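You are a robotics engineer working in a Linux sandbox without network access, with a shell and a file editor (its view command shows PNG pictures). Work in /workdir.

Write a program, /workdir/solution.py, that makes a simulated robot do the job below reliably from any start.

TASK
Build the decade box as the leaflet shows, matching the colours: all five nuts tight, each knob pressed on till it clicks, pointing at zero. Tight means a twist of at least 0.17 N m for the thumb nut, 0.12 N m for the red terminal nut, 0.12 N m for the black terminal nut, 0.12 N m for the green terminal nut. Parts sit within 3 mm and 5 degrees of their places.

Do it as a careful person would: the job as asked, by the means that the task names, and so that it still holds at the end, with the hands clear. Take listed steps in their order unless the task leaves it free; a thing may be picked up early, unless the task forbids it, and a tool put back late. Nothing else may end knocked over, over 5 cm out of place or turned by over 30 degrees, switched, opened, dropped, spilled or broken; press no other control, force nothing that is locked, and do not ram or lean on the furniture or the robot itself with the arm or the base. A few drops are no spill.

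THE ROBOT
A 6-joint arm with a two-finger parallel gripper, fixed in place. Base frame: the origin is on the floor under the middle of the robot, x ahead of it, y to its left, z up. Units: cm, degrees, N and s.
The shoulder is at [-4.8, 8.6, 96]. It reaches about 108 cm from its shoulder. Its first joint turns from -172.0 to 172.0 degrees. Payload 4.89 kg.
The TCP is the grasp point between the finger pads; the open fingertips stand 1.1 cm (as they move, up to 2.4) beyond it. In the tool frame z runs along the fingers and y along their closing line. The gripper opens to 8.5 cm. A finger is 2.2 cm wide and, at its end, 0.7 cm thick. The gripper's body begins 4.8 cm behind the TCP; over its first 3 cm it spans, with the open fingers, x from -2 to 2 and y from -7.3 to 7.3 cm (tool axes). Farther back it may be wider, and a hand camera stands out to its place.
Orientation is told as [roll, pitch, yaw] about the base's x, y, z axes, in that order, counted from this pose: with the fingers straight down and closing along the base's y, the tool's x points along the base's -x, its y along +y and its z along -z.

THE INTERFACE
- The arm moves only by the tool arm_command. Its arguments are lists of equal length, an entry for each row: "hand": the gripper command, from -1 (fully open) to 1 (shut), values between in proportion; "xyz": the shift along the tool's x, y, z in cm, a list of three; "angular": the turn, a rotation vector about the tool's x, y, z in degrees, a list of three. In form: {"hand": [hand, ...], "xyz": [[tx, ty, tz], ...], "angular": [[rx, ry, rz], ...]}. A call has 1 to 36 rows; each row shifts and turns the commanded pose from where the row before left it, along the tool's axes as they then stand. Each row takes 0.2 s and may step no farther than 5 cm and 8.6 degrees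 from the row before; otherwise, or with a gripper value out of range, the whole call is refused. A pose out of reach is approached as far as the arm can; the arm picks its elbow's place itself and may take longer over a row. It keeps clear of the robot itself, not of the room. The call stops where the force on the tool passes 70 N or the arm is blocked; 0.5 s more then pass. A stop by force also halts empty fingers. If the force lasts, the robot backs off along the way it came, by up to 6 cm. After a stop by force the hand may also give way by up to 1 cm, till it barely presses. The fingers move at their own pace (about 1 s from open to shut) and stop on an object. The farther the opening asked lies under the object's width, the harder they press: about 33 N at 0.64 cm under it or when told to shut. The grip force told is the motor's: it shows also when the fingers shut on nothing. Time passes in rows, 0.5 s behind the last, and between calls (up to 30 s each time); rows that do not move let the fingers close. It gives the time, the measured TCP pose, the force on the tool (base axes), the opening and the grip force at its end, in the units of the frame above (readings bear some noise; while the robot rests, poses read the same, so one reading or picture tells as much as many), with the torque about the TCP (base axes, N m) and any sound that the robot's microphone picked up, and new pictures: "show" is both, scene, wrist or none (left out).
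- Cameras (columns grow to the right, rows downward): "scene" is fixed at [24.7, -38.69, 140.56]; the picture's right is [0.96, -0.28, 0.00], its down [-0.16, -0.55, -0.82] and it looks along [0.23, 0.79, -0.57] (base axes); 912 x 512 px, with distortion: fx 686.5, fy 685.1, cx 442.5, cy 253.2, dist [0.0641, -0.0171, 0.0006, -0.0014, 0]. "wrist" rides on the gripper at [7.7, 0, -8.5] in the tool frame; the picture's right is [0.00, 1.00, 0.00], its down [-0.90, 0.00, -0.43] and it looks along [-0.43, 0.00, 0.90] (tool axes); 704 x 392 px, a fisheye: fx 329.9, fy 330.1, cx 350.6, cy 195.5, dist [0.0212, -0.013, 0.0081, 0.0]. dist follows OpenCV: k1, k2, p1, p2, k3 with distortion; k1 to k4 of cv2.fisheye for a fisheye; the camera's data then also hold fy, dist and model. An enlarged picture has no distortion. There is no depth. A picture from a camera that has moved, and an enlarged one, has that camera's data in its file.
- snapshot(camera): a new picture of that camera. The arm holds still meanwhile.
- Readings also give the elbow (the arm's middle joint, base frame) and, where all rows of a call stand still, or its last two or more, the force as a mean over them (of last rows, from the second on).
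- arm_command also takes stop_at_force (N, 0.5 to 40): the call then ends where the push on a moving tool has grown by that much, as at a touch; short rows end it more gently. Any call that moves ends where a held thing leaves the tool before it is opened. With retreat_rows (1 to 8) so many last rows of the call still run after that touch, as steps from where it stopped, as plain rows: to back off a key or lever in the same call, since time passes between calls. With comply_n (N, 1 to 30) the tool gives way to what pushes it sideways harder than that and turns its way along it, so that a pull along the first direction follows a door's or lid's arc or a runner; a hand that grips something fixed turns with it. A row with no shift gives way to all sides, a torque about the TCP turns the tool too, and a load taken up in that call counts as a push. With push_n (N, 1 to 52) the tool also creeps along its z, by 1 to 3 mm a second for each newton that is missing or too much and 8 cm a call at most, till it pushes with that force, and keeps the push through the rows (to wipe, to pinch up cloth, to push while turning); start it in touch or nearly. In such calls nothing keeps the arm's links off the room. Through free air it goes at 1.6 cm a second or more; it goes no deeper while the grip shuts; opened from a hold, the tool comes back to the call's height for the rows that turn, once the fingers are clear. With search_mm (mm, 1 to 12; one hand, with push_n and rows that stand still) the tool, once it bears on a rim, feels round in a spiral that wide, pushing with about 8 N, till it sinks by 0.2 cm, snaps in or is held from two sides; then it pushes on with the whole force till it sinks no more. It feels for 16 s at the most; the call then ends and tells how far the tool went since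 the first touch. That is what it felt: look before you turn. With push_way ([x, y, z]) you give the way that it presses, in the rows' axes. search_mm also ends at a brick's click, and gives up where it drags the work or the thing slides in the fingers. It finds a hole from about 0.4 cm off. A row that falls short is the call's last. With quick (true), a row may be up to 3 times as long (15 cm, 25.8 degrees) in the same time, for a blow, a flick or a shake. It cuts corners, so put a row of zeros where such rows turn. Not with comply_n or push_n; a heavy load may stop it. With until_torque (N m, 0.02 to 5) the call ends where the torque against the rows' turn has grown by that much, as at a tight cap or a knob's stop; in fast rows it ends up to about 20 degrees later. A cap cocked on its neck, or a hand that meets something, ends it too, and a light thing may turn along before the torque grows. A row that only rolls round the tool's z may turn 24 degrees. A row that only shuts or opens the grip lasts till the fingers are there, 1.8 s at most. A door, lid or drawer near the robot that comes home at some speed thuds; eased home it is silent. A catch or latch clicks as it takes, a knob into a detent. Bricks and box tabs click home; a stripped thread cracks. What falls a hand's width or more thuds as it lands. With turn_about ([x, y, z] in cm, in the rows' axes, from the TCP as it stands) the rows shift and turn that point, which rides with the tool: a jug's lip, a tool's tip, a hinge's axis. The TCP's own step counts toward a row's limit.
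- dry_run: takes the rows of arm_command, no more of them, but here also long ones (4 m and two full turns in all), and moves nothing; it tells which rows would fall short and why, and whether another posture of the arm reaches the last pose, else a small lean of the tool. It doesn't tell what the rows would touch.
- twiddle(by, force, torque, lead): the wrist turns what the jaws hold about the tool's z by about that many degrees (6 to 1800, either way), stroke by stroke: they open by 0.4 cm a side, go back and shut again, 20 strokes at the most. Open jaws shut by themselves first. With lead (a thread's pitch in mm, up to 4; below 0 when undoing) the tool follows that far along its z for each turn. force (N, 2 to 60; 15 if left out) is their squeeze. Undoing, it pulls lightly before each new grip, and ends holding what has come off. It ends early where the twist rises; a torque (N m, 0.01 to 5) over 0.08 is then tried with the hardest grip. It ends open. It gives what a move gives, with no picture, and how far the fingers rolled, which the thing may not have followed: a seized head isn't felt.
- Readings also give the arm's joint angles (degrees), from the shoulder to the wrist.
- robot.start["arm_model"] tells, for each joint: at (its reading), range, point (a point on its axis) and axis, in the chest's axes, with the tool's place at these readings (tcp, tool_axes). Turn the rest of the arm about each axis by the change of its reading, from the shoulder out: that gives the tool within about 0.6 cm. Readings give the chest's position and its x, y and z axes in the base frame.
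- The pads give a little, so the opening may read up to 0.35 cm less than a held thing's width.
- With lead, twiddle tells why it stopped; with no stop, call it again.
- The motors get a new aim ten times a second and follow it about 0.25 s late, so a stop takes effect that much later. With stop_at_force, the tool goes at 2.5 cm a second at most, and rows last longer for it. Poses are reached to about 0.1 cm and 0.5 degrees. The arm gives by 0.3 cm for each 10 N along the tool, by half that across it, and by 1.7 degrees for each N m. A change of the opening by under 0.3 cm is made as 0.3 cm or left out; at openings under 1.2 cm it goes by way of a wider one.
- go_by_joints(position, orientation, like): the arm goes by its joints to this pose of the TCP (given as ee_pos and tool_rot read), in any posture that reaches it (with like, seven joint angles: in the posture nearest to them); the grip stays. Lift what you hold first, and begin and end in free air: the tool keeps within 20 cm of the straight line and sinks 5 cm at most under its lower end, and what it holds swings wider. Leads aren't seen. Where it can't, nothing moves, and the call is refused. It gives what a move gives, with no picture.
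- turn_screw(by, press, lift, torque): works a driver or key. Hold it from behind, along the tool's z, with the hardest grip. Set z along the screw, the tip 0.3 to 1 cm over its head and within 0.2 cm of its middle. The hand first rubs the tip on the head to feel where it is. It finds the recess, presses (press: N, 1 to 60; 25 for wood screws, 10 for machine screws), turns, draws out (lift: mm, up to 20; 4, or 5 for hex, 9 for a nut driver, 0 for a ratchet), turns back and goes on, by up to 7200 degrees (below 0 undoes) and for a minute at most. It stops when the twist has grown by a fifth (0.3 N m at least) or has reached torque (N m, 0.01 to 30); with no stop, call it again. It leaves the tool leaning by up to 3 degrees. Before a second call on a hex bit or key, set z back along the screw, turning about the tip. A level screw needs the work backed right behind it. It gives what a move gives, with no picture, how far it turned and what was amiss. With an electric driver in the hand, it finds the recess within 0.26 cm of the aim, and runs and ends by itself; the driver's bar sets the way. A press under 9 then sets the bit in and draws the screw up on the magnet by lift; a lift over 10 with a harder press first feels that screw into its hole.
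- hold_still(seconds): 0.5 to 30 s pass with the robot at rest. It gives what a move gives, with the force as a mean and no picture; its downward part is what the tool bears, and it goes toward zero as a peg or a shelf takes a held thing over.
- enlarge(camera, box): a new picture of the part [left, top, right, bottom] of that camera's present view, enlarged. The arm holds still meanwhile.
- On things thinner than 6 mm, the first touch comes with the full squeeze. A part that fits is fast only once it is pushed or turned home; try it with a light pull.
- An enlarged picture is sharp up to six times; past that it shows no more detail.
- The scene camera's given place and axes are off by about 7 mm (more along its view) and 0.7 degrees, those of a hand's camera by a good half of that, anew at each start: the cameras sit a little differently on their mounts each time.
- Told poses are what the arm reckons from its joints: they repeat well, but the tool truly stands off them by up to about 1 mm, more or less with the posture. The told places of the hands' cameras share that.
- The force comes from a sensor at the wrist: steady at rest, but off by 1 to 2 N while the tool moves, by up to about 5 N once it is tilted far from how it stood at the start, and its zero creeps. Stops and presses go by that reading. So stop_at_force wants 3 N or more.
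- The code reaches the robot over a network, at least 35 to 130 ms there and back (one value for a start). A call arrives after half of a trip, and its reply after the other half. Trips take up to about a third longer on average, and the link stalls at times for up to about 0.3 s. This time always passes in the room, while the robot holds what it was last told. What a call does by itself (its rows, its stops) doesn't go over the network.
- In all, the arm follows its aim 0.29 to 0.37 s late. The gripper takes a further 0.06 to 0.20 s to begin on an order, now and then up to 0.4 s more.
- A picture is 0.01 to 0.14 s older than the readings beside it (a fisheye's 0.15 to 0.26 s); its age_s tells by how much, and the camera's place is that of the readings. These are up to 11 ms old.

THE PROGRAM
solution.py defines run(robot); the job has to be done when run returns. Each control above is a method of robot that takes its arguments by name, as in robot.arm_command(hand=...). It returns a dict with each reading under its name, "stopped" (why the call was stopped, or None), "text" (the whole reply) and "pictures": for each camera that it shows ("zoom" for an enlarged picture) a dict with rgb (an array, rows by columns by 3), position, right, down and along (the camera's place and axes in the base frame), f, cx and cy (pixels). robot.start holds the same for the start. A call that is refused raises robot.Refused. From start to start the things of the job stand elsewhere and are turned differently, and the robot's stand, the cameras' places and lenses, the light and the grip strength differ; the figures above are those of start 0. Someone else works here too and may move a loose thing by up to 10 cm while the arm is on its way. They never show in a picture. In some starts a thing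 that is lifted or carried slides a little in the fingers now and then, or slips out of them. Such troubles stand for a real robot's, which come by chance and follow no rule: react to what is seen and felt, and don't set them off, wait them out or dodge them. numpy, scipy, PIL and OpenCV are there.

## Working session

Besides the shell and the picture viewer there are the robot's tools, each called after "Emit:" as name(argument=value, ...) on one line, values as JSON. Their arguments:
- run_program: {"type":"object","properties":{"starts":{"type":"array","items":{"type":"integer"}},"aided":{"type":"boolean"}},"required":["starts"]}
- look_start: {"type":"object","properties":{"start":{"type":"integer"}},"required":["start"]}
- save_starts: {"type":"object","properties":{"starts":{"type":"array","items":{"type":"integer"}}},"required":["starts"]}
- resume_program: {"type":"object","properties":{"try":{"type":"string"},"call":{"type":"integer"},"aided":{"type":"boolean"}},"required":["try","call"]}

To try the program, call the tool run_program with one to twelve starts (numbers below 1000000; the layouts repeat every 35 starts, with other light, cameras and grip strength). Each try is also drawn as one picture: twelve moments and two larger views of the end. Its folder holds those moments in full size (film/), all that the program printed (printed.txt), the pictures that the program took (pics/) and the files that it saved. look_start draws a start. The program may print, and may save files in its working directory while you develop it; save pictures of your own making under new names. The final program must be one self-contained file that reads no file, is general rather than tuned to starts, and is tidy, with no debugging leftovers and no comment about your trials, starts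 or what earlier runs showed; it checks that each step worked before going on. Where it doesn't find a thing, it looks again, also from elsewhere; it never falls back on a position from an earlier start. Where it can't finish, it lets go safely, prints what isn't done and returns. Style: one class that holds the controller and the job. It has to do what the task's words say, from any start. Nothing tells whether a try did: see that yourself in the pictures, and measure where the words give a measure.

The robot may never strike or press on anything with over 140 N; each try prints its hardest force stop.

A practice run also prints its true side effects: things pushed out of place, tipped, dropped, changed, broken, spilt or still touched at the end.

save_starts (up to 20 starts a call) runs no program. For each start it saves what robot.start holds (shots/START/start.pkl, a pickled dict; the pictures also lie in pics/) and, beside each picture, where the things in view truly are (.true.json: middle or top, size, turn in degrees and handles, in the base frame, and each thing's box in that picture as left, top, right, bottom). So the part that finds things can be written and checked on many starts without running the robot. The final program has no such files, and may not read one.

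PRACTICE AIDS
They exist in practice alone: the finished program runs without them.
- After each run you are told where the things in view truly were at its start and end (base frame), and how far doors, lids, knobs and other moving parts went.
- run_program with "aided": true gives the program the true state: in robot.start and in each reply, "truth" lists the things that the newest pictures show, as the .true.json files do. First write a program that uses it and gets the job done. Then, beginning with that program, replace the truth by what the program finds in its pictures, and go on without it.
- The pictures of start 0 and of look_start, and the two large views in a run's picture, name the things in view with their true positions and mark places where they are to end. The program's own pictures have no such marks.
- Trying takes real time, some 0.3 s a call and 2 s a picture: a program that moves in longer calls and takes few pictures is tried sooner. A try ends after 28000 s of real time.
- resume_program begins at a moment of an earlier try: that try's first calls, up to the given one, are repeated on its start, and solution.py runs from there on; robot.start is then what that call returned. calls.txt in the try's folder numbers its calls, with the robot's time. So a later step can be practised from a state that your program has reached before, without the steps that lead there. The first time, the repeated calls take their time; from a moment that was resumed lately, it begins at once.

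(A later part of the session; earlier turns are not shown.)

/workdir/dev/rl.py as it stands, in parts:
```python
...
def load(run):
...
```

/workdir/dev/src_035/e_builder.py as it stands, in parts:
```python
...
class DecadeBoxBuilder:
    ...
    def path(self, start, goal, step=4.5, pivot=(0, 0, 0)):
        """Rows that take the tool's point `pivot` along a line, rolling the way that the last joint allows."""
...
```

Emit:
run_program(starts=[1473,1474,1477,1480,1481,1486,1489,1490,1493,1498,1502,1504], aided=false)

```text
start 1473: the program ran to its end; ended at 1111 s after 474 calls; force stops 0; side effects: none; picture: runs/036_start1473/film.png
truly, at the start (base frame, cm): steel case middle [65.6, 57.1, 77.3], turned 98.0 degrees; red switch deck middle [45.9, 79.3, 76.7], turned 66.0 degrees; yellow switch deck middle [38.1, 68.6, 76.7], turned -157.0 degrees; green switch deck middle [68.6, 79.8, 76.7], turned -2.0 degrees; blue switch deck middle [38.4, 57.9, 76.7], turned -48.0 degrees; dial panel middle [50.3, 54.7, 76.8], turned -86.0 degrees; red terminal collar middle [59.1, 37.9, 74.6], turned 138.0 degrees; black terminal collar middle [39.8, 39.6, 74.6], turned 27.0 degrees; green terminal collar middle [53.9, 23.1, 74.6], turned -75.0 degrees; thumb nut middle [63.7, 39.6, 74.8], turned -125.0 degrees; thumb nut middle [74.7, 36.5, 74.8], turned -176.0 degrees; red terminal nut middle [47.0, 38.3, 75.0], turned 113.0 degrees; black terminal nut middle [62.0, 32.8, 75.0], turned -28.0 degrees; green terminal nut middle [52.3, 37.0, 75.0], turned -27.0 degrees; red pointer knob middle [51.8, 75.2, 74.9], turned -169.0 degrees; yellow pointer knob middle [75.9, 67.9, 74.9], turned 54.0 degrees
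truly, at the end (base frame, cm): steel case middle [65.6, 57.0, 77.3], turned 97.0 degrees; dial panel middle [65.7, 57.0, 79.8], turned 97.0 degrees; red terminal collar middle [69.4, 53.3, 79.2], turned 145.0 degrees; black terminal collar middle [68.8, 57.5, 79.2], turned 35.0 degrees; green terminal collar middle [68.3, 61.6, 79.2], turned -37.0 degrees; thumb nut middle [70.4, 48.5, 79.4], turned -137.0 degrees; thumb nut middle [68.1, 66.5, 79.4], turned -164.0 degrees; red terminal nut middle [69.3, 53.3, 80.9], turned 102.0 degrees; black terminal nut middle [68.8, 57.4, 80.9], turned -40.0 degrees; green terminal nut middle [68.3, 61.6, 80.9], turned -38.0 degrees; red pointer knob middle [64.3, 50.0, 79.7], turned 97.0 degrees; yellow pointer knob middle [63.8, 54.5, 79.7], turned 98.0 degrees; green pointer knob middle [63.1, 59.1, 79.7], turned 96.0 degrees; blue pointer knob middle [62.6, 63.7, 79.7], turned 97.0 degrees; panel rest middle [50.3, 54.7, 74.7], turned -86.0 degrees; decade box leaflet middle [91.9, 56.0, 87.3], turned -96.0 degrees
The decade box is built.

start 1474: the program ran to its end; ended at 1275 s after 505 calls; force stops 0; side effects: none; picture: runs/036_start1474/film.png
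truly, at the start (base frame, cm): steel case middle [68.5, 54.2, 77.3], turned -89.0 degrees; red switch deck middle [80.1, 67.4, 76.7], turned -168.0 degrees; yellow switch deck middle [54.6, 68.5, 76.7], turned -128.0 degrees; green switch deck middle [80.7, 75.5, 76.7], turned 18.0 degrees; blue switch deck middle [53.0, 75.3, 76.7], turned -57.0 degrees; dial panel middle [53.3, 50.5, 76.8], turned -92.0 degrees; red terminal collar middle [60.4, 29.5, 74.6], turned 79.0 degrees; black terminal collar middle [75.7, 26.1, 74.6], turned -30.0 degrees; green terminal collar middle [79.7, 21.8, 74.6], turned -64.0 degrees; thumb nut middle [81.7, 41.3, 74.8], turned -123.0 degrees; thumb nut middle [69.5, 34.0, 74.8], turned 36.0 degrees; red terminal nut middle [50.2, 31.8, 75.0], turned -161.0 degrees; black terminal nut middle [64.2, 38.6, 75.0], turned 55.0 degrees; green terminal nut middle [54.7, 31.3, 75.0], turned 163.0 degrees; red pointer knob middle [61.0, 74.4, 74.9], turned 81.0 degrees; yellow pointer knob middle [71.9, 71.1, 74.9], turned -134.0 degrees
truly, at the end (base frame, cm): steel case middle [68.4, 54.2, 77.3], turned -89.0 degrees; dial panel middle [68.5, 54.3, 79.8], turned -89.0 degrees; red terminal collar middle [65.2, 58.4, 79.2], turned 112.0 degrees; black terminal collar middle [65.2, 54.2, 79.2], turned 2.0 degrees; green terminal collar middle [65.2, 50.0, 79.2], turned -33.0 degrees; thumb nut middle [64.9, 45.0, 79.4], turned -146.0 degrees; thumb nut middle [64.7, 63.2, 79.4], turned 51.0 degrees; red terminal nut middle [65.1, 58.4, 80.9], turned 178.0 degrees; black terminal nut middle [65.2, 54.2, 80.9], turned 39.0 degrees; green terminal nut middle [65.2, 50.0, 80.9], turned 114.0 degrees; red pointer knob middle [70.6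, 61.1, 79.7], turned -89.0 degrees; yellow pointer knob middle [70.6, 56.6, 79.7], turned -89.0 degrees; green pointer knob middle [70.7, 52.0, 79.7], turned -89.0 degrees; blue pointer knob middle [70.7, 47.4, 79.7], turned -90.0 degrees; panel rest middle [53.3, 50.5, 74.7], turned -92.0 degrees; decade box leaflet middle [96.5, 49.9, 87.3], turned -94.0 degrees
The decade box is built.

start 1477: the program ran to its end; ended at 1208 s after 470 calls; force stops 0; side effects: none; picture: runs/036_start1477/film.png
truly, at the start (base frame, cm): steel case middle [72.6, -25.8, 77.3], turned -133.0 degrees; red switch deck middle [83.0, -12.1, 76.7], turned -109.0 degrees; yellow switch deck middle [75.9, -0.8, 76.7], turned -148.0 degrees; green switch deck middle [81.8, 1.8, 76.7], turned -148.0 degrees; blue switch deck middle [91.3, -20.0, 76.7], turned -136.0 degrees; dial panel middle [63.4, -9.6, 76.8], turned -130.0 degrees; red terminal collar middle [56.2, -31.2, 74.6], turned -121.0 degrees; black terminal collar middle [49.0, -32.8, 74.6], turned -122.0 degrees; green terminal collar middle [45.1, -41.4, 74.6], turned -178.0 degrees; thumb nut middle [75.5, -36.8, 74.8], turned -106.0 degrees; thumb nut middle [67.3, -41.0, 74.8], turned 28.0 degrees; red terminal nut middle [53.7, -28.1, 75.0], turned -160.0 degrees; black terminal nut middle [58.4, -35.1, 75.0], turned -154.0 degrees; green terminal nut middle [56.2, -24.5, 75.0], turned -65.0 degrees; red pointer knob middle [74.1, 11.1, 74.9], turned 40.0 degrees; yellow pointer knob middle [94.3, -9.1, 74.9], turned -7.0 degrees
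truly, at the end (base frame, cm): steel case middle [72.5, -25.7, 77.3], turned -133.0 degrees; dial panel middle [72.5, -25.7, 79.8], turned -133.0 degrees; red terminal collar middle [73.0, -20.5, 79.2], turned -104.0 degrees; black terminal collar middle [70.2, -23.5, 79.2], turned -105.0 degrees; green terminal collar middle [67.3, -26.6, 79.2], turned -160.0 degrees; thumb nut middle [63.6, -29.9, 79.4], turned -144.0 degrees; thumb nut middle [76.1, -16.6, 79.4], turned -34.0 degrees; red terminal nut middle [73.0, -20.4, 80.9], turned -160.0 degrees; black terminal nut middle [70.2, -23.5, 80.9], turned -154.0 degrees; green terminal nut middle [67.3, -26.6, 80.9], turned -98.0 degrees; red pointer knob middle [78.8, -22.1, 79.7], turned -132.0 degrees; yellow pointer knob middle [75.7, -25.5, 79.7], turned -133.0 degrees; green pointer knob middle [72.6, -28.8, 79.7], turned -133.0 degrees; blue pointer knob middle [69.4, -32.2, 79.7], turned -134.0 degrees; decade box leaflet middle [96.0, -35.5, 87.3], turned -136.0 degrees; panel rest middle [63.4, -9.6, 74.7], turned -130.0 degrees
Trouble: the blue deck slipped out of the fingers.
The decade box is built.

start 1480: the program ran to its end; ended at 1155 s after 490 calls; force stops 0; side effects: none; picture: runs/036_start1480/film.png
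truly, at the start (base frame, cm): steel case middle [79.5, 41.2, 77.3], turned -90.0 degrees; red switch deck middle [89.9, 51.3, 76.7], turned -46.0 degrees; yellow switch deck middle [61.8, 56.4, 76.7], turned -106.0 degrees; green switch deck middle [52.7, 65.0, 76.7], turned 56.0 degrees; blue switch deck middle [84.0, 57.6, 76.7], turned -41.0 degrees; dial panel middle [62.3, 41.5, 76.8], turned -85.0 degrees; red terminal collar middle [54.5, 56.8, 74.6], turned 51.0 degrees; black terminal collar middle [51.0, 48.8, 74.6], turned 161.0 degrees; green terminal collar middle [68.3, 25.7, 74.6], turned -164.0 degrees; thumb nut middle [81.6, 22.9, 74.8], turned -136.0 degrees; thumb nut middle [72.1, 20.1, 74.8], turned -73.0 degrees; red terminal nut middle [77.2, 15.8, 75.0], turned -129.0 degrees; black terminal nut middle [84.1, 13.7, 75.0], turned -118.0 degrees; green terminal nut middle [64.6, 22.2, 75.0], turned 7.0 degrees; red pointer knob middle [71.2, 56.2, 74.9], turned 10.0 degrees; yellow pointer knob middle [91.6, 62.4, 74.9], turned -151.0 degrees
truly, at the end (base frame, cm): steel case middle [79.4, 41.3, 77.3], turned -90.0 degrees; dial panel middle [79.4, 41.3, 79.8], turned -90.0 degrees; red terminal collar middle [76.2, 45.5, 79.2], turned 20.0 degrees; black terminal collar middle [76.2, 41.3, 79.2], turned 160.0 degrees; green terminal collar middle [76.2, 37.1, 79.2], turned -165.0 degrees; thumb nut middle [75.7, 32.2, 79.4], turned -68.0 degrees; thumb nut middle [75.8, 50.4, 79.4], turned -119.0 degrees; red terminal nut middle [76.2, 45.5, 80.9], turned -117.0 degrees; black terminal nut middle [76.2, 41.3, 80.9], turned -107.0 degrees; green terminal nut middle [76.1, 37.1, 80.9], turned -7.0 degrees; red pointer knob middle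 [81.7, 48.1, 79.7], turned -89.0 degrees; yellow pointer knob middle [81.6, 43.6, 79.7], turned -91.0 degrees; green pointer knob middle [81.6, 39.0, 79.7], turned -91.0 degrees; blue pointer knob middle [81.5, 34.4, 79.7], turned -91.0 degrees; decade box leaflet middle [105.0, 48.5, 87.3], turned -91.0 degrees; panel rest middle [62.3, 41.5, 74.7], turned -85.0 degrees
The decade box is built.

start 1481: the program ran to its end; ended at 1039 s after 438 calls; force stops 0; side effects: none; picture: runs/036_start1481/film.png
truly, at the start (base frame, cm): steel case middle [64.1, 44.0, 77.3], turned -89.0 degrees; red switch deck middle [38.8, 47.4, 76.7], turned 98.0 degrees; yellow switch deck middle [61.9, 59.9, 76.7], turned -18.0 degrees; green switch deck middle [45.3, 69.7, 76.7], turned 3.0 degrees; blue switch deck middle [74.3, 58.7, 76.7], turned 104.0 degrees; dial panel middle [50.3, 49.0, 76.8], turned -85.0 degrees; red terminal collar middle [37.4, 18.2, 74.6], turned -99.0 degrees; black terminal collar middle [61.1, 25.2, 74.6], turned -51.0 degrees; green terminal collar middle [74.3, 52.9, 74.6], turned -24.0 degrees; thumb nut middle [75.2, 38.9, 74.8], turned 84.0 degrees; thumb nut middle [71.8, 27.1, 74.8], turned 151.0 degrees; red terminal nut middle [47.1, 33.7, 75.0], turned 111.0 degrees; black terminal nut middle [74.1, 20.8, 75.0], turned 116.0 degrees; green terminal nut middle [49.7, 26.8, 75.0], turned 120.0 degrees; red pointer knob middle [50.9, 67.4, 74.9], turned 61.0 degrees; yellow pointer knob middle [70.6, 66.8, 74.9], turned -158.0 degrees
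truly, at the end (base frame, cm): steel case middle [63.9, 44.1, 77.3], turned -90.0 degrees; dial panel middle [64.0, 44.0, 79.8], turned -90.0 degrees; red terminal collar middle [60.8, 48.2, 79.2], turned -70.0 degrees; black terminal collar middle [60.7, 44.1, 79.2], turned -21.0 degrees; green terminal collar middle [60.8, 39.9, 79.2], turned -25.0 degrees; thumb nut middle [60.3, 35.0, 79.4], turned 5.0 degrees; thumb nut middle [60.4, 53.2, 79.4], turned 163.0 degrees; red terminal nut middle [60.8, 48.3, 80.9], turned 89.0 degrees; black terminal nut middle [60.7, 44.1, 80.9], turned 128.0 degrees; green terminal nut middle [60.7, 39.9, 80.9], turned 100.0 degrees; red pointer knob middle [66.2, 51.0, 79.7], turned -89.0 degrees; yellow pointer knob middle [66.2, 46.3, 79.7], turned -90.0 degrees; green pointer knob middle [66.2, 41.8, 79.7], turned -90.0 degrees; blue pointer knob middle [66.2, 37.2, 79.7], turned -89.0 degrees; panel rest middle [50.3, 49.0, 74.7], turned -85.0 degrees; decade box leaflet middle [89.5, 43.1, 87.3], turned -86.0 degrees
The decade box is built.

start 1486: the program ran to its end; ended at 1349 s after 544 calls; force stops 0; side effects: none; picture: runs/036_start1486/film.png
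truly, at the start (base frame, cm): steel case middle [78.9, 42.5, 77.3], turned -91.0 degrees; red switch deck middle [77.0, 73.7, 76.7], turned 109.0 degrees; yellow switch deck middle [62.1, 53.7, 76.7], turned 161.0 degrees; green switch deck middle [68.4, 53.4, 76.7], turned -120.0 degrees; blue switch deck middle [54.6, 53.2, 76.7], turned -179.0 degrees; dial panel middle [63.0, 34.3, 76.8], turned -84.0 degrees; red terminal collar middle [52.1, 45.2, 74.6], turned 115.0 degrees; black terminal collar middle [81.8, 26.7, 74.6], turned -15.0 degrees; green terminal collar middle [86.5, 16.7, 74.6], turned -115.0 degrees; thumb nut middle [88.5, 32.2, 74.8], turned 44.0 degrees; thumb nut middle [84.3, 22.2, 74.8], turned -132.0 degrees; red terminal nut middle [52.3, 25.1, 75.0], turned -90.0 degrees; black terminal nut middle [77.9, 27.1, 75.0], turned 86.0 degrees; green terminal nut middle [79.1, 17.1, 75.0], turned -40.0 degrees; red pointer knob middle [67.6, 60.6, 74.9], turned -83.0 degrees; yellow pointer knob middle [82.6, 63.0, 74.9], turned -92.0 degrees
truly, at the end (base frame, cm): steel case middle [78.7, 42.5, 77.3], turned -92.0 degrees; dial panel middle [78.7, 42.6, 79.8], turned -92.0 degrees; red terminal collar middle [75.6, 46.8, 79.2], turned 113.0 degrees; black terminal collar middle [75.5, 42.6, 79.2], turned -17.0 degrees; green terminal collar middle [75.4, 38.4, 79.2], turned -86.0 degrees; thumb nut middle [74.9, 33.5, 79.4], turned 21.0 degrees; thumb nut middle [75.4, 51.7, 79.4], turned -123.0 degrees; red terminal nut middle [75.6, 46.8, 80.9], turned -105.0 degrees; black terminal nut middle [75.5, 42.6, 80.9], turned 66.0 degrees; green terminal nut middle [75.4, 38.4, 80.9], turned -31.0 degrees; red pointer knob middle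 [81.2, 49.3, 79.7], turned -91.0 degrees; yellow pointer knob middle [81.0, 44.8, 79.7], turned -92.0 degrees; green pointer knob middle [80.9, 40.2, 79.7], turned -92.0 degrees; blue pointer knob middle [80.8, 35.5, 79.7], turned -91.0 degrees; decade box leaflet middle [105.5, 44.9, 87.3], turned -99.0 degrees; panel rest middle [63.0, 34.3, 74.7], turned -84.0 degrees
Trouble: the yellow deck slipped out of the fingers.
Trouble: the red terminal nut slipped out of the fingers.
The decade box is built.

start 1489: the program ran to its end; ended at 1131 s after 506 calls; force stops 0; side effects: none; picture: runs/036_start1489/film.png
truly, at the start (base frame, cm): steel case middle [76.9, 39.9, 77.3], turned -96.0 degrees; red switch deck middle [69.8, 59.5, 76.7], turned 87.0 degrees; yellow switch deck middle [76.8, 71.7, 76.7], turned 98.0 degrees; green switch deck middle [80.3, 55.9, 76.7], turned -133.0 degrees; blue switch deck middle [53.9, 42.4, 76.7], turned 173.0 degrees; dial panel middle [63.0, 41.2, 76.8], turned -90.0 degrees; red terminal collar middle [85.3, 19.8, 74.6], turned 61.0 degrees; black terminal collar middle [77.6, 11.3, 74.6], turned 65.0 degrees; green terminal collar middle [64.7, 24.1, 74.6], turned 28.0 degrees; thumb nut middle [77.8, 24.2, 74.8], turned -160.0 degrees; thumb nut middle [96.3, 16.0, 74.8], turned 86.0 degrees; red terminal nut middle [56.7, 19.1, 75.0], turned -85.0 degrees; black terminal nut middle [76.8, 20.0, 75.0], turned -19.0 degrees; green terminal nut middle [66.6, 13.6, 75.0], turned 39.0 degrees; red pointer knob middle [59.7, 56.0, 74.9], turned 164.0 degrees; yellow pointer knob middle [86.0, 59.5, 74.9], turned -136.0 degrees
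truly, at the end (base frame, cm): steel case middle [76.8, 40.0, 77.3], turned -96.0 degrees; dial panel middle [76.8, 40.0, 79.8], turned -95.0 degrees; red terminal collar middle [74.0, 44.4, 79.2], turned 86.0 degrees; black terminal collar middle [73.6, 40.3, 79.2], turned 90.0 degrees; green terminal collar middle [73.2, 36.1, 79.2], turned 22.0 degrees; thumb nut middle [74.1, 49.4, 79.4], turned -125.0 degrees; thumb nut middle [72.3, 31.3, 79.4], turned 85.0 degrees; red terminal nut middle [74.0, 44.5, 80.9], turned -85.0 degrees; black terminal nut middle [73.6, 40.3, 80.9], turned -13.0 degrees; green terminal nut middle [73.2, 36.1, 80.9], turned 40.0 degrees; red pointer knob middle [79.7, 46.6, 79.7], turned -96.0 degrees; yellow pointer knob middle [79.2, 42.1, 79.7], turned -96.0 degrees; green pointer knob middle [78.8, 37.5, 79.7], turned -96.0 degrees; blue pointer knob middle [78.3, 32.9, 79.7], turned -96.0 degrees; panel rest middle [63.0, 41.2, 74.7], turned -90.0 degrees; decade box leaflet middle [103.3, 41.5, 87.3], turned -95.0 degrees
The decade box is built.

start 1490: the program ran to its end; ended at 1302 s after 537 calls; force stops 0; side effects: none; picture: runs/036_start1490/film.png
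truly, at the start (base frame, cm): steel case middle [57.2, 50.7, 77.3], turned 95.0 degrees; red switch deck middle [61.4, 74.7, 76.7], turned -12.0 degrees; yellow switch deck middle [33.1, 67.7, 76.7], turned 111.0 degrees; green switch deck middle [53.7, 70.7, 76.7], turned 28.0 degrees; blue switch deck middle [42.9, 68.7, 76.7], turned 20.0 degrees; dial panel middle [43.0, 51.0, 76.8], turned -87.0 degrees; red terminal collar middle [33.0, 53.3, 74.6], turned 56.0 degrees; black terminal collar middle [32.6, 61.3, 74.6], turned 37.0 degrees; green terminal collar middle [61.7, 18.1, 74.6], turned -117.0 degrees; thumb nut middle [62.2, 32.8, 74.8], turned 13.0 degrees; thumb nut middle [55.8, 17.9, 74.8], turned 166.0 degrees; red terminal nut middle [56.0, 36.3, 75.0], turned -167.0 degrees; black terminal nut middle [49.0, 34.5, 75.0], turned -97.0 degrees; green terminal nut middle [45.0, 33.4, 75.0], turned -36.0 degrees; red pointer knob middle [47.8, 75.0, 74.9], turned -50.0 degrees; yellow pointer knob middle [80.1, 68.4, 74.9], turned 85.0 degrees
truly, at the end (base frame, cm): steel case middle [57.2, 50.8, 77.3], turned 95.0 degrees; dial panel middle [57.2, 50.7, 79.8], turned 95.0 degrees; red terminal collar middle [60.8, 46.8, 79.2], turned 36.0 degrees; black terminal collar middle [60.4, 51.0, 79.2], turned 12.0 degrees; green terminal collar middle [60.0, 55.2, 79.2], turned -81.0 degrees; thumb nut middle [60.1, 60.1, 79.4], turned 24.0 degrees; thumb nut middle [61.6, 42.0, 79.4], turned 177.0 degrees; red terminal nut middle [60.8, 46.8, 80.9], turned 179.0 degrees; black terminal nut middle [60.4, 51.0, 80.9], turned -141.0 degrees; green terminal nut middle [60.1, 55.2, 80.9], turned -52.0 degrees; red pointer knob middle [55.7, 43.7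, 79.7], turned 96.0 degrees; yellow pointer knob middle [55.3, 48.3, 79.7], turned 95.0 degrees; green pointer knob middle [54.9, 52.9, 79.7], turned 94.0 degrees; blue pointer knob middle [54.5, 57.5, 79.7], turned 95.0 degrees; panel rest middle [43.0, 51.0, 74.7], turned -87.0 degrees; decade box leaflet middle [83.8, 42.1, 87.3], turned -87.0 degrees
Trouble: the yellow deck slipped out of the fingers.
Trouble: the blue knob slipped out of the fingers.
The decade box is built.

start 1493: the program ran to its end; ended at 1103 s after 465 calls; force stops 0; side effects: none; picture: runs/036_start1493/film.png
truly, at the start (base frame, cm): steel case middle [63.3, 51.0, 77.3], turned -89.0 degrees; red switch deck middle [70.5, 71.1, 76.7], turned -17.0 degrees; yellow switch deck middle [77.9, 75.3, 76.7], turned -93.0 degrees; green switch deck middle [74.0, 47.6, 76.7], turned 61.0 degrees; blue switch deck middle [49.1, 71.1, 76.7], turned -45.0 degrees; dial panel middle [49.1, 48.7, 76.8], turned -91.0 degrees; red terminal collar middle [57.0, 29.1, 74.6], turned -129.0 degrees; black terminal collar middle [38.8, 30.0, 74.6], turned -10.0 degrees; green terminal collar middle [36.6, 35.8, 74.6], turned 14.0 degrees; thumb nut middle [69.3, 35.8, 74.8], turned 120.0 degrees; thumb nut middle [62.6, 33.7, 74.8], turned 1.0 degrees; red terminal nut middle [58.0, 34.2, 75.0], turned -75.0 degrees; black terminal nut middle [71.9, 22.3, 75.0], turned -25.0 degrees; green terminal nut middle [49.6, 33.8, 75.0], turned -69.0 degrees; red pointer knob middle [52.0, 63.9, 74.9], turned 134.0 degrees; yellow pointer knob middle [64.4, 66.5, 74.9], turned 144.0 degrees
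truly, at the end (base frame, cm): steel case middle [63.2, 51.0, 77.3], turned -89.0 degrees; dial panel middle [63.3, 51.1, 79.8], turned -89.0 degrees; red terminal collar middle [59.9, 55.2, 79.2], turned -96.0 degrees; black terminal collar middle [60.0, 51.0, 79.2], turned -10.0 degrees; green terminal collar middle [60.1, 46.7, 79.2], turned 14.0 degrees; thumb nut middle [59.5, 60.1, 79.4], turned 133.0 degrees; thumb nut middle [59.8, 41.9, 79.4], turned -22.0 degrees; red terminal nut middle [59.9, 55.2, 80.9], turned -91.0 degrees; black terminal nut middle [60.0, 51.0, 80.9], turned -10.0 degrees; green terminal nut middle [60.1, 46.8, 80.9], turned -89.0 degrees; red pointer knob middle [65.3, 58.0, 79.7], turned -90.0 degrees; yellow pointer knob middle [65.4, 53.4, 79.7], turned -90.0 degrees; green pointer knob middle [65.5, 48.8, 79.7], turned -89.0 degrees; blue pointer knob middle [65.6, 44.2, 79.7], turned -89.0 degrees; panel rest middle [49.1, 48.7, 74.7], turned -91.0 degrees; decade box leaflet middle [90.0, 44.0, 87.3], turned -83.0 degrees
The decade box is built.

start 1498: the program ran to its end; ended at 1077 s after 454 calls; force stops 0; side effects: none; picture: runs/036_start1498/film.png
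truly, at the start (base frame, cm): steel case middle [70.2, 41.0, 77.3], turned -88.0 degrees; red switch deck middle [42.3, 65.0, 76.7], turned 4.0 degrees; yellow switch deck middle [43.6, 58.5, 76.7], turned 63.0 degrees; green switch deck middle [73.5, 58.4, 76.7], turned -139.0 degrees; blue switch deck middle [59.3, 58.6, 76.7], turned -157.0 degrees; dial panel middle [49.9, 38.9, 76.8], turned -112.0 degrees; red terminal collar middle [79.8, 52.9, 74.6], turned 140.0 degrees; black terminal collar middle [63.5, 21.3, 74.6], turned 80.0 degrees; green terminal collar middle [47.9, 13.7, 74.6], turned -141.0 degrees; thumb nut middle [80.8, 24.4, 74.8], turned 41.0 degrees; thumb nut middle [76.2, 9.2, 74.8], turned -41.0 degrees; red terminal nut middle [69.1, 11.8, 75.0], turned 40.0 degrees; black terminal nut middle [76.2, 20.7, 75.0], turned 31.0 degrees; green terminal nut middle [61.4, 11.2, 75.0], turned 174.0 degrees; red pointer knob middle [65.2, 66.4, 74.9], turned -83.0 degrees; yellow pointer knob middle [87.0, 64.4, 74.9], turned 43.0 degrees
truly, at the end (base frame, cm): steel case middle [70.1, 41.1, 77.3], turned -88.0 degrees; dial panel middle [70.1, 41.1, 79.8], turned -88.0 degrees; red terminal collar middle [66.8, 45.1, 79.2], turned 142.0 degrees; black terminal collar middle [66.9, 40.9, 79.2], turned 82.0 degrees; green terminal collar middle [67.1, 36.7, 79.2], turned -110.0 degrees; thumb nut middle [66.1, 50.0, 79.4], turned 53.0 degrees; thumb nut middle [66.9, 31.8, 79.4], turned -32.0 degrees; red terminal nut middle [66.7, 45.1, 80.9], turned 54.0 degrees; black terminal nut middle [66.9, 40.9, 80.9], turned 17.0 degrees; green terminal nut middle [67.1, 36.7, 80.9], turned -177.0 degrees; red pointer knob middle [72.1, 48.1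, 79.7], turned -87.0 degrees; yellow pointer knob middle [72.3, 43.5, 79.7], turned -87.0 degrees; green pointer knob middle [72.4, 38.9, 79.7], turned -87.0 degrees; blue pointer knob middle [72.6, 34.3, 79.7], turned -86.0 degrees; decade box leaflet middle [96.3, 37.0, 87.3], turned -97.0 degrees; panel rest middle [49.9, 38.9, 74.7], turned -112.0 degrees
The decade box is built.

start 1502: the program ran to its end; ended at 1026 s after 453 calls; force stops 0; side effects: none; picture: runs/036_start1502/film.png
truly, at the start (base frame, cm): steel case middle [61.8, 48.4, 77.3], turned -89.0 degrees; red switch deck middle [36.9, 47.3, 76.7], turned -174.0 degrees; yellow switch deck middle [42.8, 73.9, 76.7], turned -2.0 degrees; green switch deck middle [68.3, 63.6, 76.7], turned -6.0 degrees; blue switch deck middle [73.1, 74.7, 76.7], turned 33.0 degrees; dial panel middle [48.0, 51.2, 76.8], turned -90.0 degrees; red terminal collar middle [54.5, 66.8, 74.6], turned 144.0 degrees; black terminal collar middle [56.5, 34.4, 74.6], turned 155.0 degrees; green terminal collar middle [50.6, 24.6, 74.6], turned 44.0 degrees; thumb nut middle [73.0, 28.7, 74.8], turned 136.0 degrees; thumb nut middle [77.6, 18.9, 74.8], turned 48.0 degrees; red terminal nut middle [38.1, 40.4, 75.0], turned -54.0 degrees; black terminal nut middle [69.2, 33.2, 75.0], turned 16.0 degrees; green terminal nut middle [41.6, 33.8, 75.0], turned -16.0 degrees; red pointer knob middle [48.7, 76.3, 74.9], turned 38.0 degrees; yellow pointer knob middle [60.0, 67.9, 74.9], turned -123.0 degrees
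truly, at the end (base frame, cm): steel case middle [61.7, 48.4, 77.3], turned -89.0 degrees; dial panel middle [61.7, 48.4, 79.8], turned -89.0 degrees; red terminal collar middle [58.4, 52.5, 79.2], turned 145.0 degrees; black terminal collar middle [58.5, 48.3, 79.2], turned 157.0 degrees; green terminal collar middle [58.5, 44.1, 79.2], turned 45.0 degrees; thumb nut middle [57.9, 57.4, 79.4], turned 146.0 degrees; thumb nut middle [58.3, 39.2, 79.4], turned 56.0 degrees; red terminal nut middle [58.4, 52.5, 80.9], turned -72.0 degrees; black terminal nut middle [58.5, 48.3, 80.9], turned 3.0 degrees; green terminal nut middle [58.6, 44.1, 80.9], turned -38.0 degrees; red pointer knob middle [63.7, 55.4, 79.7], turned -88.0 degrees; yellow pointer knob middle [63.9, 50.8, 79.7], turned -88.0 degrees; green pointer knob middle [64.0, 46.2, 79.7], turned -88.0 degrees; blue pointer knob middle [64.0, 41.6, 79.7], turned -89.0 degrees; panel rest middle [48.0, 51.2, 74.7], turned -90.0 degrees; decade box leaflet middle [91.4, 53.8, 87.3], turned -79.0 degrees
The decade box is built.

start 1504: the program ran to its end; ended at 1226 s after 460 calls; force stops 0; side effects: none; picture: runs/036_start1504/film.png
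truly, at the start (base frame, cm): steel case middle [70.6, 45.8, 77.3], turned -86.0 degrees; red switch deck middle [45.3, 69.0, 76.7], turned 104.0 degrees; yellow switch deck middle [43.3, 48.1, 76.7], turned 175.0 degrees; green switch deck middle [82.4, 67.2, 76.7], turned 95.0 degrees; blue switch deck middle [62.9, 71.0, 76.7], turned -87.0 degrees; dial panel middle [53.8, 51.9, 76.8], turned -96.0 degrees; red terminal collar middle [54.8, 37.0, 74.6], turned 172.0 degrees; black terminal collar middle [52.8, 22.1, 74.6], turned -30.0 degrees; green terminal collar middle [47.0, 28.0, 74.6], turned 43.0 degrees; thumb nut middle [77.9, 26.7, 74.8], turned 54.0 degrees; thumb nut middle [75.1, 21.7, 74.8], turned -175.0 degrees; red terminal nut middle [63.4, 30.5, 75.0], turned -28.0 degrees; black terminal nut middle [57.0, 28.1, 75.0], turned 35.0 degrees; green terminal nut middle [61.8, 21.9, 75.0], turned -176.0 degrees; red pointer knob middle [57.5, 66.9, 74.9], turned 70.0 degrees; yellow pointer knob middle [72.0, 67.5, 74.9], turned 36.0 degrees
truly, at the end (base frame, cm): steel case middle [70.5, 45.8, 77.3], turned -86.0 degrees; dial panel middle [70.5, 45.9, 79.8], turned -85.0 degrees; red terminal collar middle [67.0, 49.8, 79.2], turned 175.0 degrees; black terminal collar middle [67.3, 45.6, 79.2], turned -27.0 degrees; green terminal collar middle [67.6, 41.4, 79.2], turned 48.0 degrees; thumb nut middle [67.6, 36.5, 79.4], turned 92.0 degrees; thumb nut middle [66.2, 54.7, 79.4], turned -161.0 degrees; red terminal nut middle [67.0, 49.8, 80.9], turned -41.0 degrees; black terminal nut middle [67.3, 45.6, 80.9], turned 20.0 degrees; green terminal nut middle [67.6, 41.4, 80.9], turned 167.0 degrees; red pointer knob middle [72.2,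 52.9, 79.7], turned -85.0 degrees; yellow pointer knob middle [72.5, 48.3, 79.7], turned -85.0 degrees; green pointer knob middle [72.9, 43.8, 79.7], turned -84.0 degrees; blue pointer knob middle [73.2, 39.2, 79.7], turned -84.0 degrees; decade box leaflet middle [95.7, 40.8, 87.3], turned -99.0 degrees; panel rest middle [53.8, 51.9, 74.7], turned -96.0 degrees
The decade box is built.
```

View /workdir/runs/036_start1486/film.png

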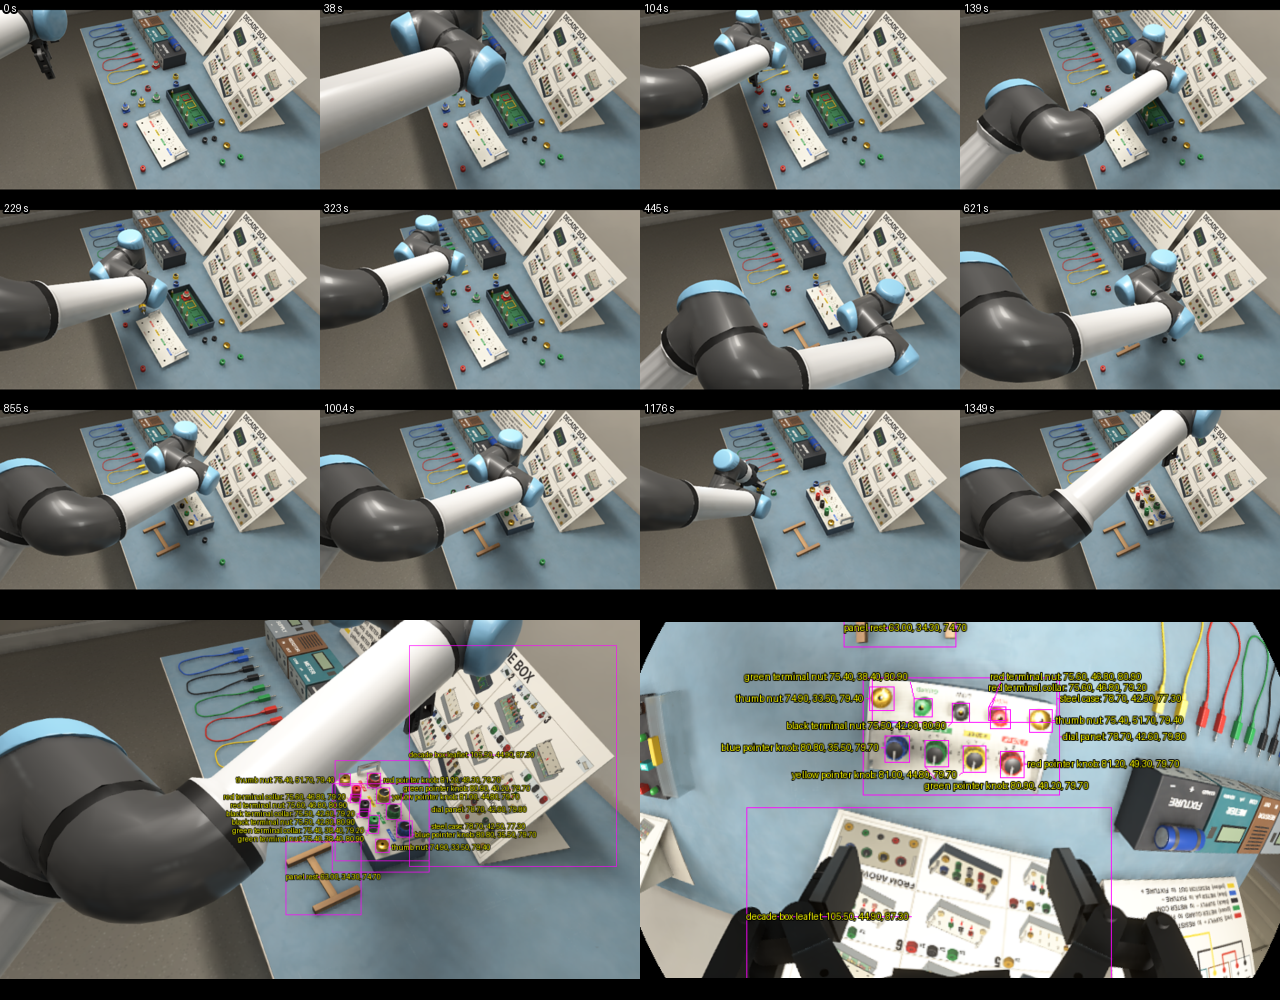

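```bash
cd /workdir && ls runs/036_start1486 && ls runs/036_start1486/film && head -c 1500 runs/036_start1486/calls.txt && echo ... && grep -n -i "twiddle" runs/036_start1486/calls.txt | head -20; for d in runs/036_*; do echo "$d: $(cat $d/printed.txt | tr '\n' '|')"; done
```

```text
calls.txt
film
film.png
pics
printed.txt
solution.py
00_0s.png
01_38s.png
02_104s.png
03_139s.png
04_229s.png
05_323s.png
06_445s.png
07_621s.png
08_855s.png
09_1004s.png
10_1176s.png
11_1349s.png
1 3.2 s arm_command
2 6.8 s arm_command
3 10.0 s arm_command
4 10.1 s enlarge
5 13.1 s arm_command
6 13.2 s enlarge
7 16.6 s arm_command
8 16.7 s enlarge
9 20.2 s arm_command
10 20.3 s enlarge
11 24.9 s arm_command
12 27.3 s arm_command
13 29.9 s arm_command
14 32.7 s arm_command
15 35.3 s arm_command
16 38.1 s arm_command
17 67.6 s arm_command
18 67.7 s enlarge
19 71.1 s arm_command
20 71.2 s enlarge
21 74.2 s arm_command
22 76.2 s arm_command
23 77.8 s arm_command
24 82.2 s arm_command
25 85.7 s arm_command
26 88.7 s arm_command
27 89.8 s arm_command
28 91.7 s arm_command
29 97.5 s arm_command
30 97.5 s enlarge
31 100.4 s arm_command
32 100.5 s enlarge
33 103.6 s arm_command
34 103.7 s enlarge
35 118.6 s arm_command
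36 121.4 s arm_command
37 123.5 s arm_command
38 124.8 s arm_command
39 130.0 s arm_command
40 130.1 s enlarge
41 130.6 s enlarge
42 131.7 s arm_command
43 134.2 s arm_command
44 136.0 s arm_command
45 138.8 s arm_command
46 140.5 s arm_command
47 142.5 s arm_command
48 142.6 s enlarge
49 143.1 s enlarge
50 147.2 s arm_command
51 147.3 s enlarge
52 151.6 s arm_command
53 151.6 s enlarge
54 154.3 s arm_command
55 156.5 s arm_command
56 157.8 s arm_command
57 159.2 s arm_command
58 160.4 s arm_command
59 161.7 s arm_command
60 165.2 s arm_command
61 167.6 s arm_command
62 170.3 s arm_command
63 173.1 s arm_command
64 175.7 s arm_command
65 178.5 s arm_command
66 211.6 s arm_command
67 211.7 s enlarge
68 214.6 s arm_command
69 214.6 s enlarge
70 217.7 s arm_command...
202:202 542.5 s twiddle
236:236 649.4 s twiddle
346:346 897.1 s twiddle
382:382 1003.3 s twiddle
419:419 1111.9 s twiddle
runs/036_start1473: The decade box is built.|
runs/036_start1474: The decade box is built.|
runs/036_start1477: Trouble: the blue deck slipped out of the fingers.|The decade box is built.|
runs/036_start1480: The decade box is built.|
runs/036_start1481: The decade box is built.|
runs/036_start1486: Trouble: the yellow deck slipped out of the fingers.|Trouble: the red terminal nut slipped out of the fingers.|The decade box is built.|
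runs/036_start1489: The decade box is built.|
runs/036_start1490: Trouble: the yellow deck slipped out of the fingers.|Trouble: the blue knob slipped out of the fingers.|The decade box is built.|
runs/036_start1493: The decade box is built.|
runs/036_start1498: The decade box is built.|
runs/036_start1502: The decade box is built.|
runs/036_start1504: The decade box is built.|
```

```bash
cd /workdir && cat dev/pl.py && ls runs/036_start1486/pics | tail -8 && grep -n "def " src/e_builder.py | sed -n 1,200p | awk '{printf "%s ", $0} END {print ""}' | cut -c1-6000
```

```text
# loads the pictures of a run of the tidy build
from rl import *
import json,glob,os
def pics(run):
    out=[]
    for f in sorted(glob.glob(f'/workdir/runs/{run}/pics/*.json')):
        if f.endswith('.true.json'): continue
        q=json.load(open(f)); q['rgb']=cv2.imread(f[:-5]+'.png')[...,::-1].copy(); q['n']=int(os.path.basename(f)[:3]); q['cam']=f[:-5].split('_')[-1]; out.append(q)
    return out
def sheet(P,name='look.png',size=300,cols=6):
    ims=[]
    for q in P:
        im=cv2.resize(q['rgb'][...,::-1],(size,size)); cv2.putText(im,str(q['n']),(4,18),0,.6,(0,255,255),2); ims.append(im)
    ims+=[ims[0]*0]*(-len(ims)%cols)
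    cv2.imwrite(name,np.vstack([np.hstack(ims[i:i+cols]) for i in range(0,len(ims),cols)]))
582_zoom.json
582_zoom.png
593_zoom.json
593_zoom.png
594_zoom.json
594_zoom.png
598_wrist.json
598_wrist.png
19:    def __init__(self, robot): 37:    def note(self, reply): 42:    def posture(self, tool): 52:    def cramped(self, tool): 61:    def reaches(self, tool, spare=0.0): 65:    def turning(self, tool): 69:    def within_reach(self, tool): 78:    def path(self, start, goal, step=4.5, pivot=(0, 0, 0)): 98:    def send(self, rows, hands=None, **options): 128:    def move(self, goal, step=4.5, still=0, **options): 132:    def grip(self, opening): 136:    def trim(self, share): 141:    def settle(self, goal): 151:    def body(self): 156:    def raised(self, tool, height=CARRY_HEIGHT): 164:    def travel(self, goal, **options): 179:    def place_of(self, part, height): 182:    def scene(self, but=None): 194:    def room(self, points, but=None, most=3.0): 204:    def crowding(self, tool, opening, but): 218:    def floor(self): 229:    def view_of(self, picture): 236:    def look_from(self, place, yaw): 243:    def zoom(self, points): 251:    def zoom_on(self, shape, frame, margin): 255:    def first_looks(self): 265:    def panel_in(self, view): 269:    def find_panel(self): 282:    def calibrate(self, views): 297:    def survey(self, wide=False): 312:    def find_case_and_panel(self, views): 331:    def panel_hides_case(self): 336:    def measure_case(self): 351:    def fit_plate(self, shape, guess, rise, others): 360:    def measure_play(self, lid, others): 371:    def measure_loose(self, part, any_turn=False): 386:    def inspect(self, part): 404:    def measure_load(self): 426:    def seen_at_place(self, part, *heights): 438:    def grasps_on(self, part, frame): 452:    def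 seating(self, part, held): 463:    def plan_grasp(self, part): 482:    def pick(self, part): 504:    def close_on(self, part, tool, grasp): 525:    def release(self): 531:    def way_to_set_down(self): 536:        def cost(frame): 549:    def next_grasps(self, rest): 556:    def free_place(self): 561:        def cost_of(tool, width, spare): 564:        def cost_later(place): 588:    def put_down(self): 601:    def fetch(self, part): 611:    def lower_onto(self, part): 615:        def tool_at(height, nudge=(0, 0)): 633:    def run_down(self, part): 658:    def tighten(self, part): 667:    def press(self, part): 683:    def install(self, part): 709:    def clear_hand(self): 715:    def take_stock(self, part, wide): 737:    def make_room(self, part): 739:        def distance(other): 753:    def succeeds(self, tries, step, *arguments): 763:    def get_bearings(self, failures): 767:    def see_to(self, failures, part): 775:    def withdraw(self, failures): 785:    def build(self): 795:def run(robot): 
```

```bash
cd /workdir/dev && cat > _a.py <<'EOF'
import cv2, numpy as np, glob, json, os
ims=[]
for d in sorted(glob.glob('/workdir/runs/036_*')):
    f=sorted(glob.glob(d+'/pics/*_wrist.png'))[-1]
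    im=cv2.imread(f)
    q=json.load(open(f[:-4]+'.json'))
    h,w=im.shape[:2]
    c=im[40:220,210:490]
    c=cv2.resize(c,None,fx=1.7,fy=1.7,interpolation=cv2.INTER_CUBIC)
    cv2.putText(c,d[-4:]+' '+os.path.basename(f)[:3],(4,18),0,.6,(0,0,255),2)
    ims.append(c)
cv2.imwrite('look.png',np.vstack([np.hstack(ims[i:i+3]) for i in range(0,12,3)]))
EOF
OMP_NUM_THREADS=1 python3 _a.py; sed -n 611,800p ../src/e_builder.py
```

```text
    def lower_onto(self, part):
        """Lowers the held part onto its pin or into its seat, and checks by the depth that it went on."""
        spin = inverse(self.place_of(part, part.stops)) @ self.seating(part, self.held)[1]

        def tool_at(height, nudge=(0, 0)):
            return self.place_of(part, height) @ spin @ inverse(self.held) @ pose([*nudge, 0])

        for _ in range(2):
            self.travel(self.raised(tool_at(part.meets, (0, 0) if part is self.panel else (-2, 0))))
            if part is not self.panel:
                self.measure_case()
            self.measure_load()
            self.move(self.raised(tool_at(part.meets)))
            for nudge in NUDGES:
                self.settle(tool_at(part.meets + 0.25, nudge))
                if not self.move(tool_at(part.stops - 0.7, nudge), 0.12, stop_at_force=3.5):
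                    raise RuntimeError(f"the {part.name} met nothing at its place")
                foot = (inverse(self.case) @ self.tool @ self.held)[2, 3]
                if foot < part.stops + min(0.25, 0.45 * (part.meets - part.stops)):
                    return
        raise RuntimeError(f"the {part.name} wouldn't go onto its place")

    def run_down(self, part):
        """Spins the nut down its thread in long strokes, till it bears."""
        axis, self.load = self.tool @ self.held, None
        self.hand = part.width + 0.7
        tool = pose(axis[:3, 3], yaw_of(self.tool)) @ pose([0, 0, part.grip + fingertip(part.width)]) @ FINGERS_DOWN
        self.grip(self.hand)
        self.move(tool, 0.1, still=1)
        self.trim(0.5)
        first, stalls = part.turned, 0
        while part.turned < THREAD + 800:
            back = -STROKE - self.posture(self.aim).roll
            sag = (self.tool - tool)[2, 3] + (part.turned - first) / 360 * PITCH - self.reply["ft_force"][2] / 29
            start = shifted(self.aim, -np.clip(0.7 * sag, -0.2, 0.2) * UP)
            rows = [start @ pose(yaw=back * i / 14) for i in range(15)]
            self.send([self.aim, *rows, rows[-1]], [self.hand] * 16 + [0])
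            before = self.posture(self.tool).roll
            bears = self.send([self.aim @ pose(yaw=2 * STROKE * i / 14) for i in range(1, 15)], [0] * 14,
                              until_torque=0.08)
            part.turned += self.posture(self.tool).roll - before
            if abs(self.opening - part.width) > 0.25:
                raise RuntimeError(f"the {part.name} came off its thread")
            stalls = stalls + 1 if bears else 0
            if bears and (part.turned > THREAD - 220 or stalls > 2):
                return

    def tighten(self, part):
        """Twists the nut till the wrist feels more than counts as tight, by as wide a margin as the grip holds."""
        for margin in (1.45, 1.3, 1.15, 1.1, 1.05):
            self.note(self.robot.twiddle(by=360, force=15, torque=round(part.tight * margin, 3), lead=10 * PITCH))
            self.aim, self.hand = self.tool.copy(), self.opening
            if "rose to the torque asked" in (self.reply["stopped"] or ""):
                return
        raise RuntimeError(f"the {part.name} didn't come tight")

    def press(self, part):
        """Presses the knob till it clicks: in the grip, and failing that with the shut fingers on its cap."""
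        for depth in (1.1, 0.3):
            self.move(shifted(self.aim, -depth * UP), 0.1, still=2)
            if self.reply.get("heard"):
                self.move(shifted(self.tool, 0.05 * UP), 0.3)
                return
        self.move(shifted(self.tool, 0.05 * UP), 0.3)
        self.release()
        self.grip(0)
        cap = pose(self.place_of(part, part.home + 1.75 + fingertip(0))[:3, 3], yaw_of(self.aim)) @ FINGERS_DOWN
        self.move(shifted(cap, 0.5 * UP), 0.3)
        self.move(shifted(cap, -1.8 * UP), 0.1, stop_at_force=32)
        if not self.reply.get("heard"):
            raise RuntimeError(f"the {part.name} didn't click")

    def install(self, part):
        """Puts the part on its place, fastens it, and checks by eye that it sits there."""
        if not part.placed:
            if part is self.panel and not self.panel_hides_case():
                tool = self.case @ inverse(part.pose) @ self.plan_grasp(part).tool
                self.travel(self.raised(shifted(tool, (self.case - tool)[:3, 3]) @ pose([-5, 0, 0]), 10))
                self.measure_case()
            self.fetch(part)
            self.lower_onto(part)
            part.placed = True
        if part.fastens and not part.fastened:
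            if part.kind == "knob":
                self.press(part)
            else:
                self.run_down(part)
                self.tighten(part)
            part.fastened = True
        self.release()
        if part is self.panel:
            self.measure_case()
        elif self.seen_at_place(part, part.home) is None:
            raise RuntimeError(f"the {part.name} isn't seen at its place")
        part.done = True

    # ------------------------------------------------------------ after a mishap

    def clear_hand(self):
        """Puts down a loose part that is held, and lifts the hand clear."""
        if self.load and not self.load.placed:
            self.put_down()
        self.release()

    def take_stock(self, part, wide):
        """Finds out where the part is now. One that sits on its place is gripped again to be fastened."""
        self.clear_hand()
        part.upset = True
        self.survey(wide)
        place = self.place_of(part, part.home)
        if part is self.panel or not (part.placed or part.pose is None or length((part.pose - place)[:2, 3]) < 2):
            return
        above = self.raised(pose(place[:3, 3], bearing_of(place[:3, 3] - self.shoulder)) @ FINGERS_DOWN)
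        self.travel(above)
        found = self.seen_at_place(part, part.home, (part.home + part.stops) / 2, part.stops)
        if found is None and part.placed and not part.fastened:
            part.placed, part.turned = False, 0.0
            self.survey(wide)
        elif found is not None:
            part.placed, part.pose = True, None
            if part.fastens and not part.fastened:
                part.pose, self.hand = found, part.width + CLEARANCE
                grasp = self.plan_grasp(part)
                self.travel(self.raised(grasp.tool))
                self.close_on(part, grasp.tool, grasp)

    def make_room(self, part):
        """For a part that the hand can't get at: moves a loose neighbour away."""
        def distance(other):
            return length(footing(other.shape, other.pose) - footing(part.shape, part.pose))

        loose = [other for other in self.parts if other.pose is not None and other is not part
                 and other is not self.panel]
        nearest = min(loose, key=distance, default=None)
        if nearest and distance(nearest) < 4.5 and not nearest.blocked:
            nearest.upset = True
            self.pick(nearest)
            self.put_down()
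            part.blocked.clear()

    # ------------------------------------------------------------ the job

    def succeeds(self, tries, step, *arguments):
        """Calls the step with the count of its failures so far, till it works or the tries are used up."""
        for failures in range(tries):
            try:
                step(failures, *arguments)
                return True
            except (RuntimeError, ValueError, self.robot.Refused) as trouble:
                print(f"Trouble: {trouble}.")
        return False

    def get_bearings(self, failures):
        self.calibrate(self.find_panel())
        self.survey(wide=failures % 2 == 1)

    def see_to(self, failures, part):
        """Installs the part. After a failure it first looks round afresh, every third time from farther out."""
        if failures:
            self.take_stock(part, wide=failures % 3 == 0)
            if len(part.blocked) > 1 and part.pose is not None and part is not self.panel:
                self.make_room(part)
        self.install(part)

    def withdraw(self, failures):
        """Leaves the hand empty, open and well above the work."""
        if failures < 2:
            self.clear_hand()
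        else:
            self.release()
        self.move(self.raised(self.aim, 16))
        if self.case is not None:
            self.look_from(self.case[:3, 3], yaw_of(self.site))

    def build(self):
        if self.succeeds(4, self.get_bearings):
            for part in self.parts:
                if not self.succeeds(15, self.see_to, part) and not part.fastened:
                    break
        self.succeeds(3, self.withdraw)
        missing = [part.name for part in self.parts if not part.done]
        print("Not done: " + ", ".join(missing) + "." if missing else "The decade box is built.")


def run(robot):
    DecadeBoxBuilder(robot).build()
```

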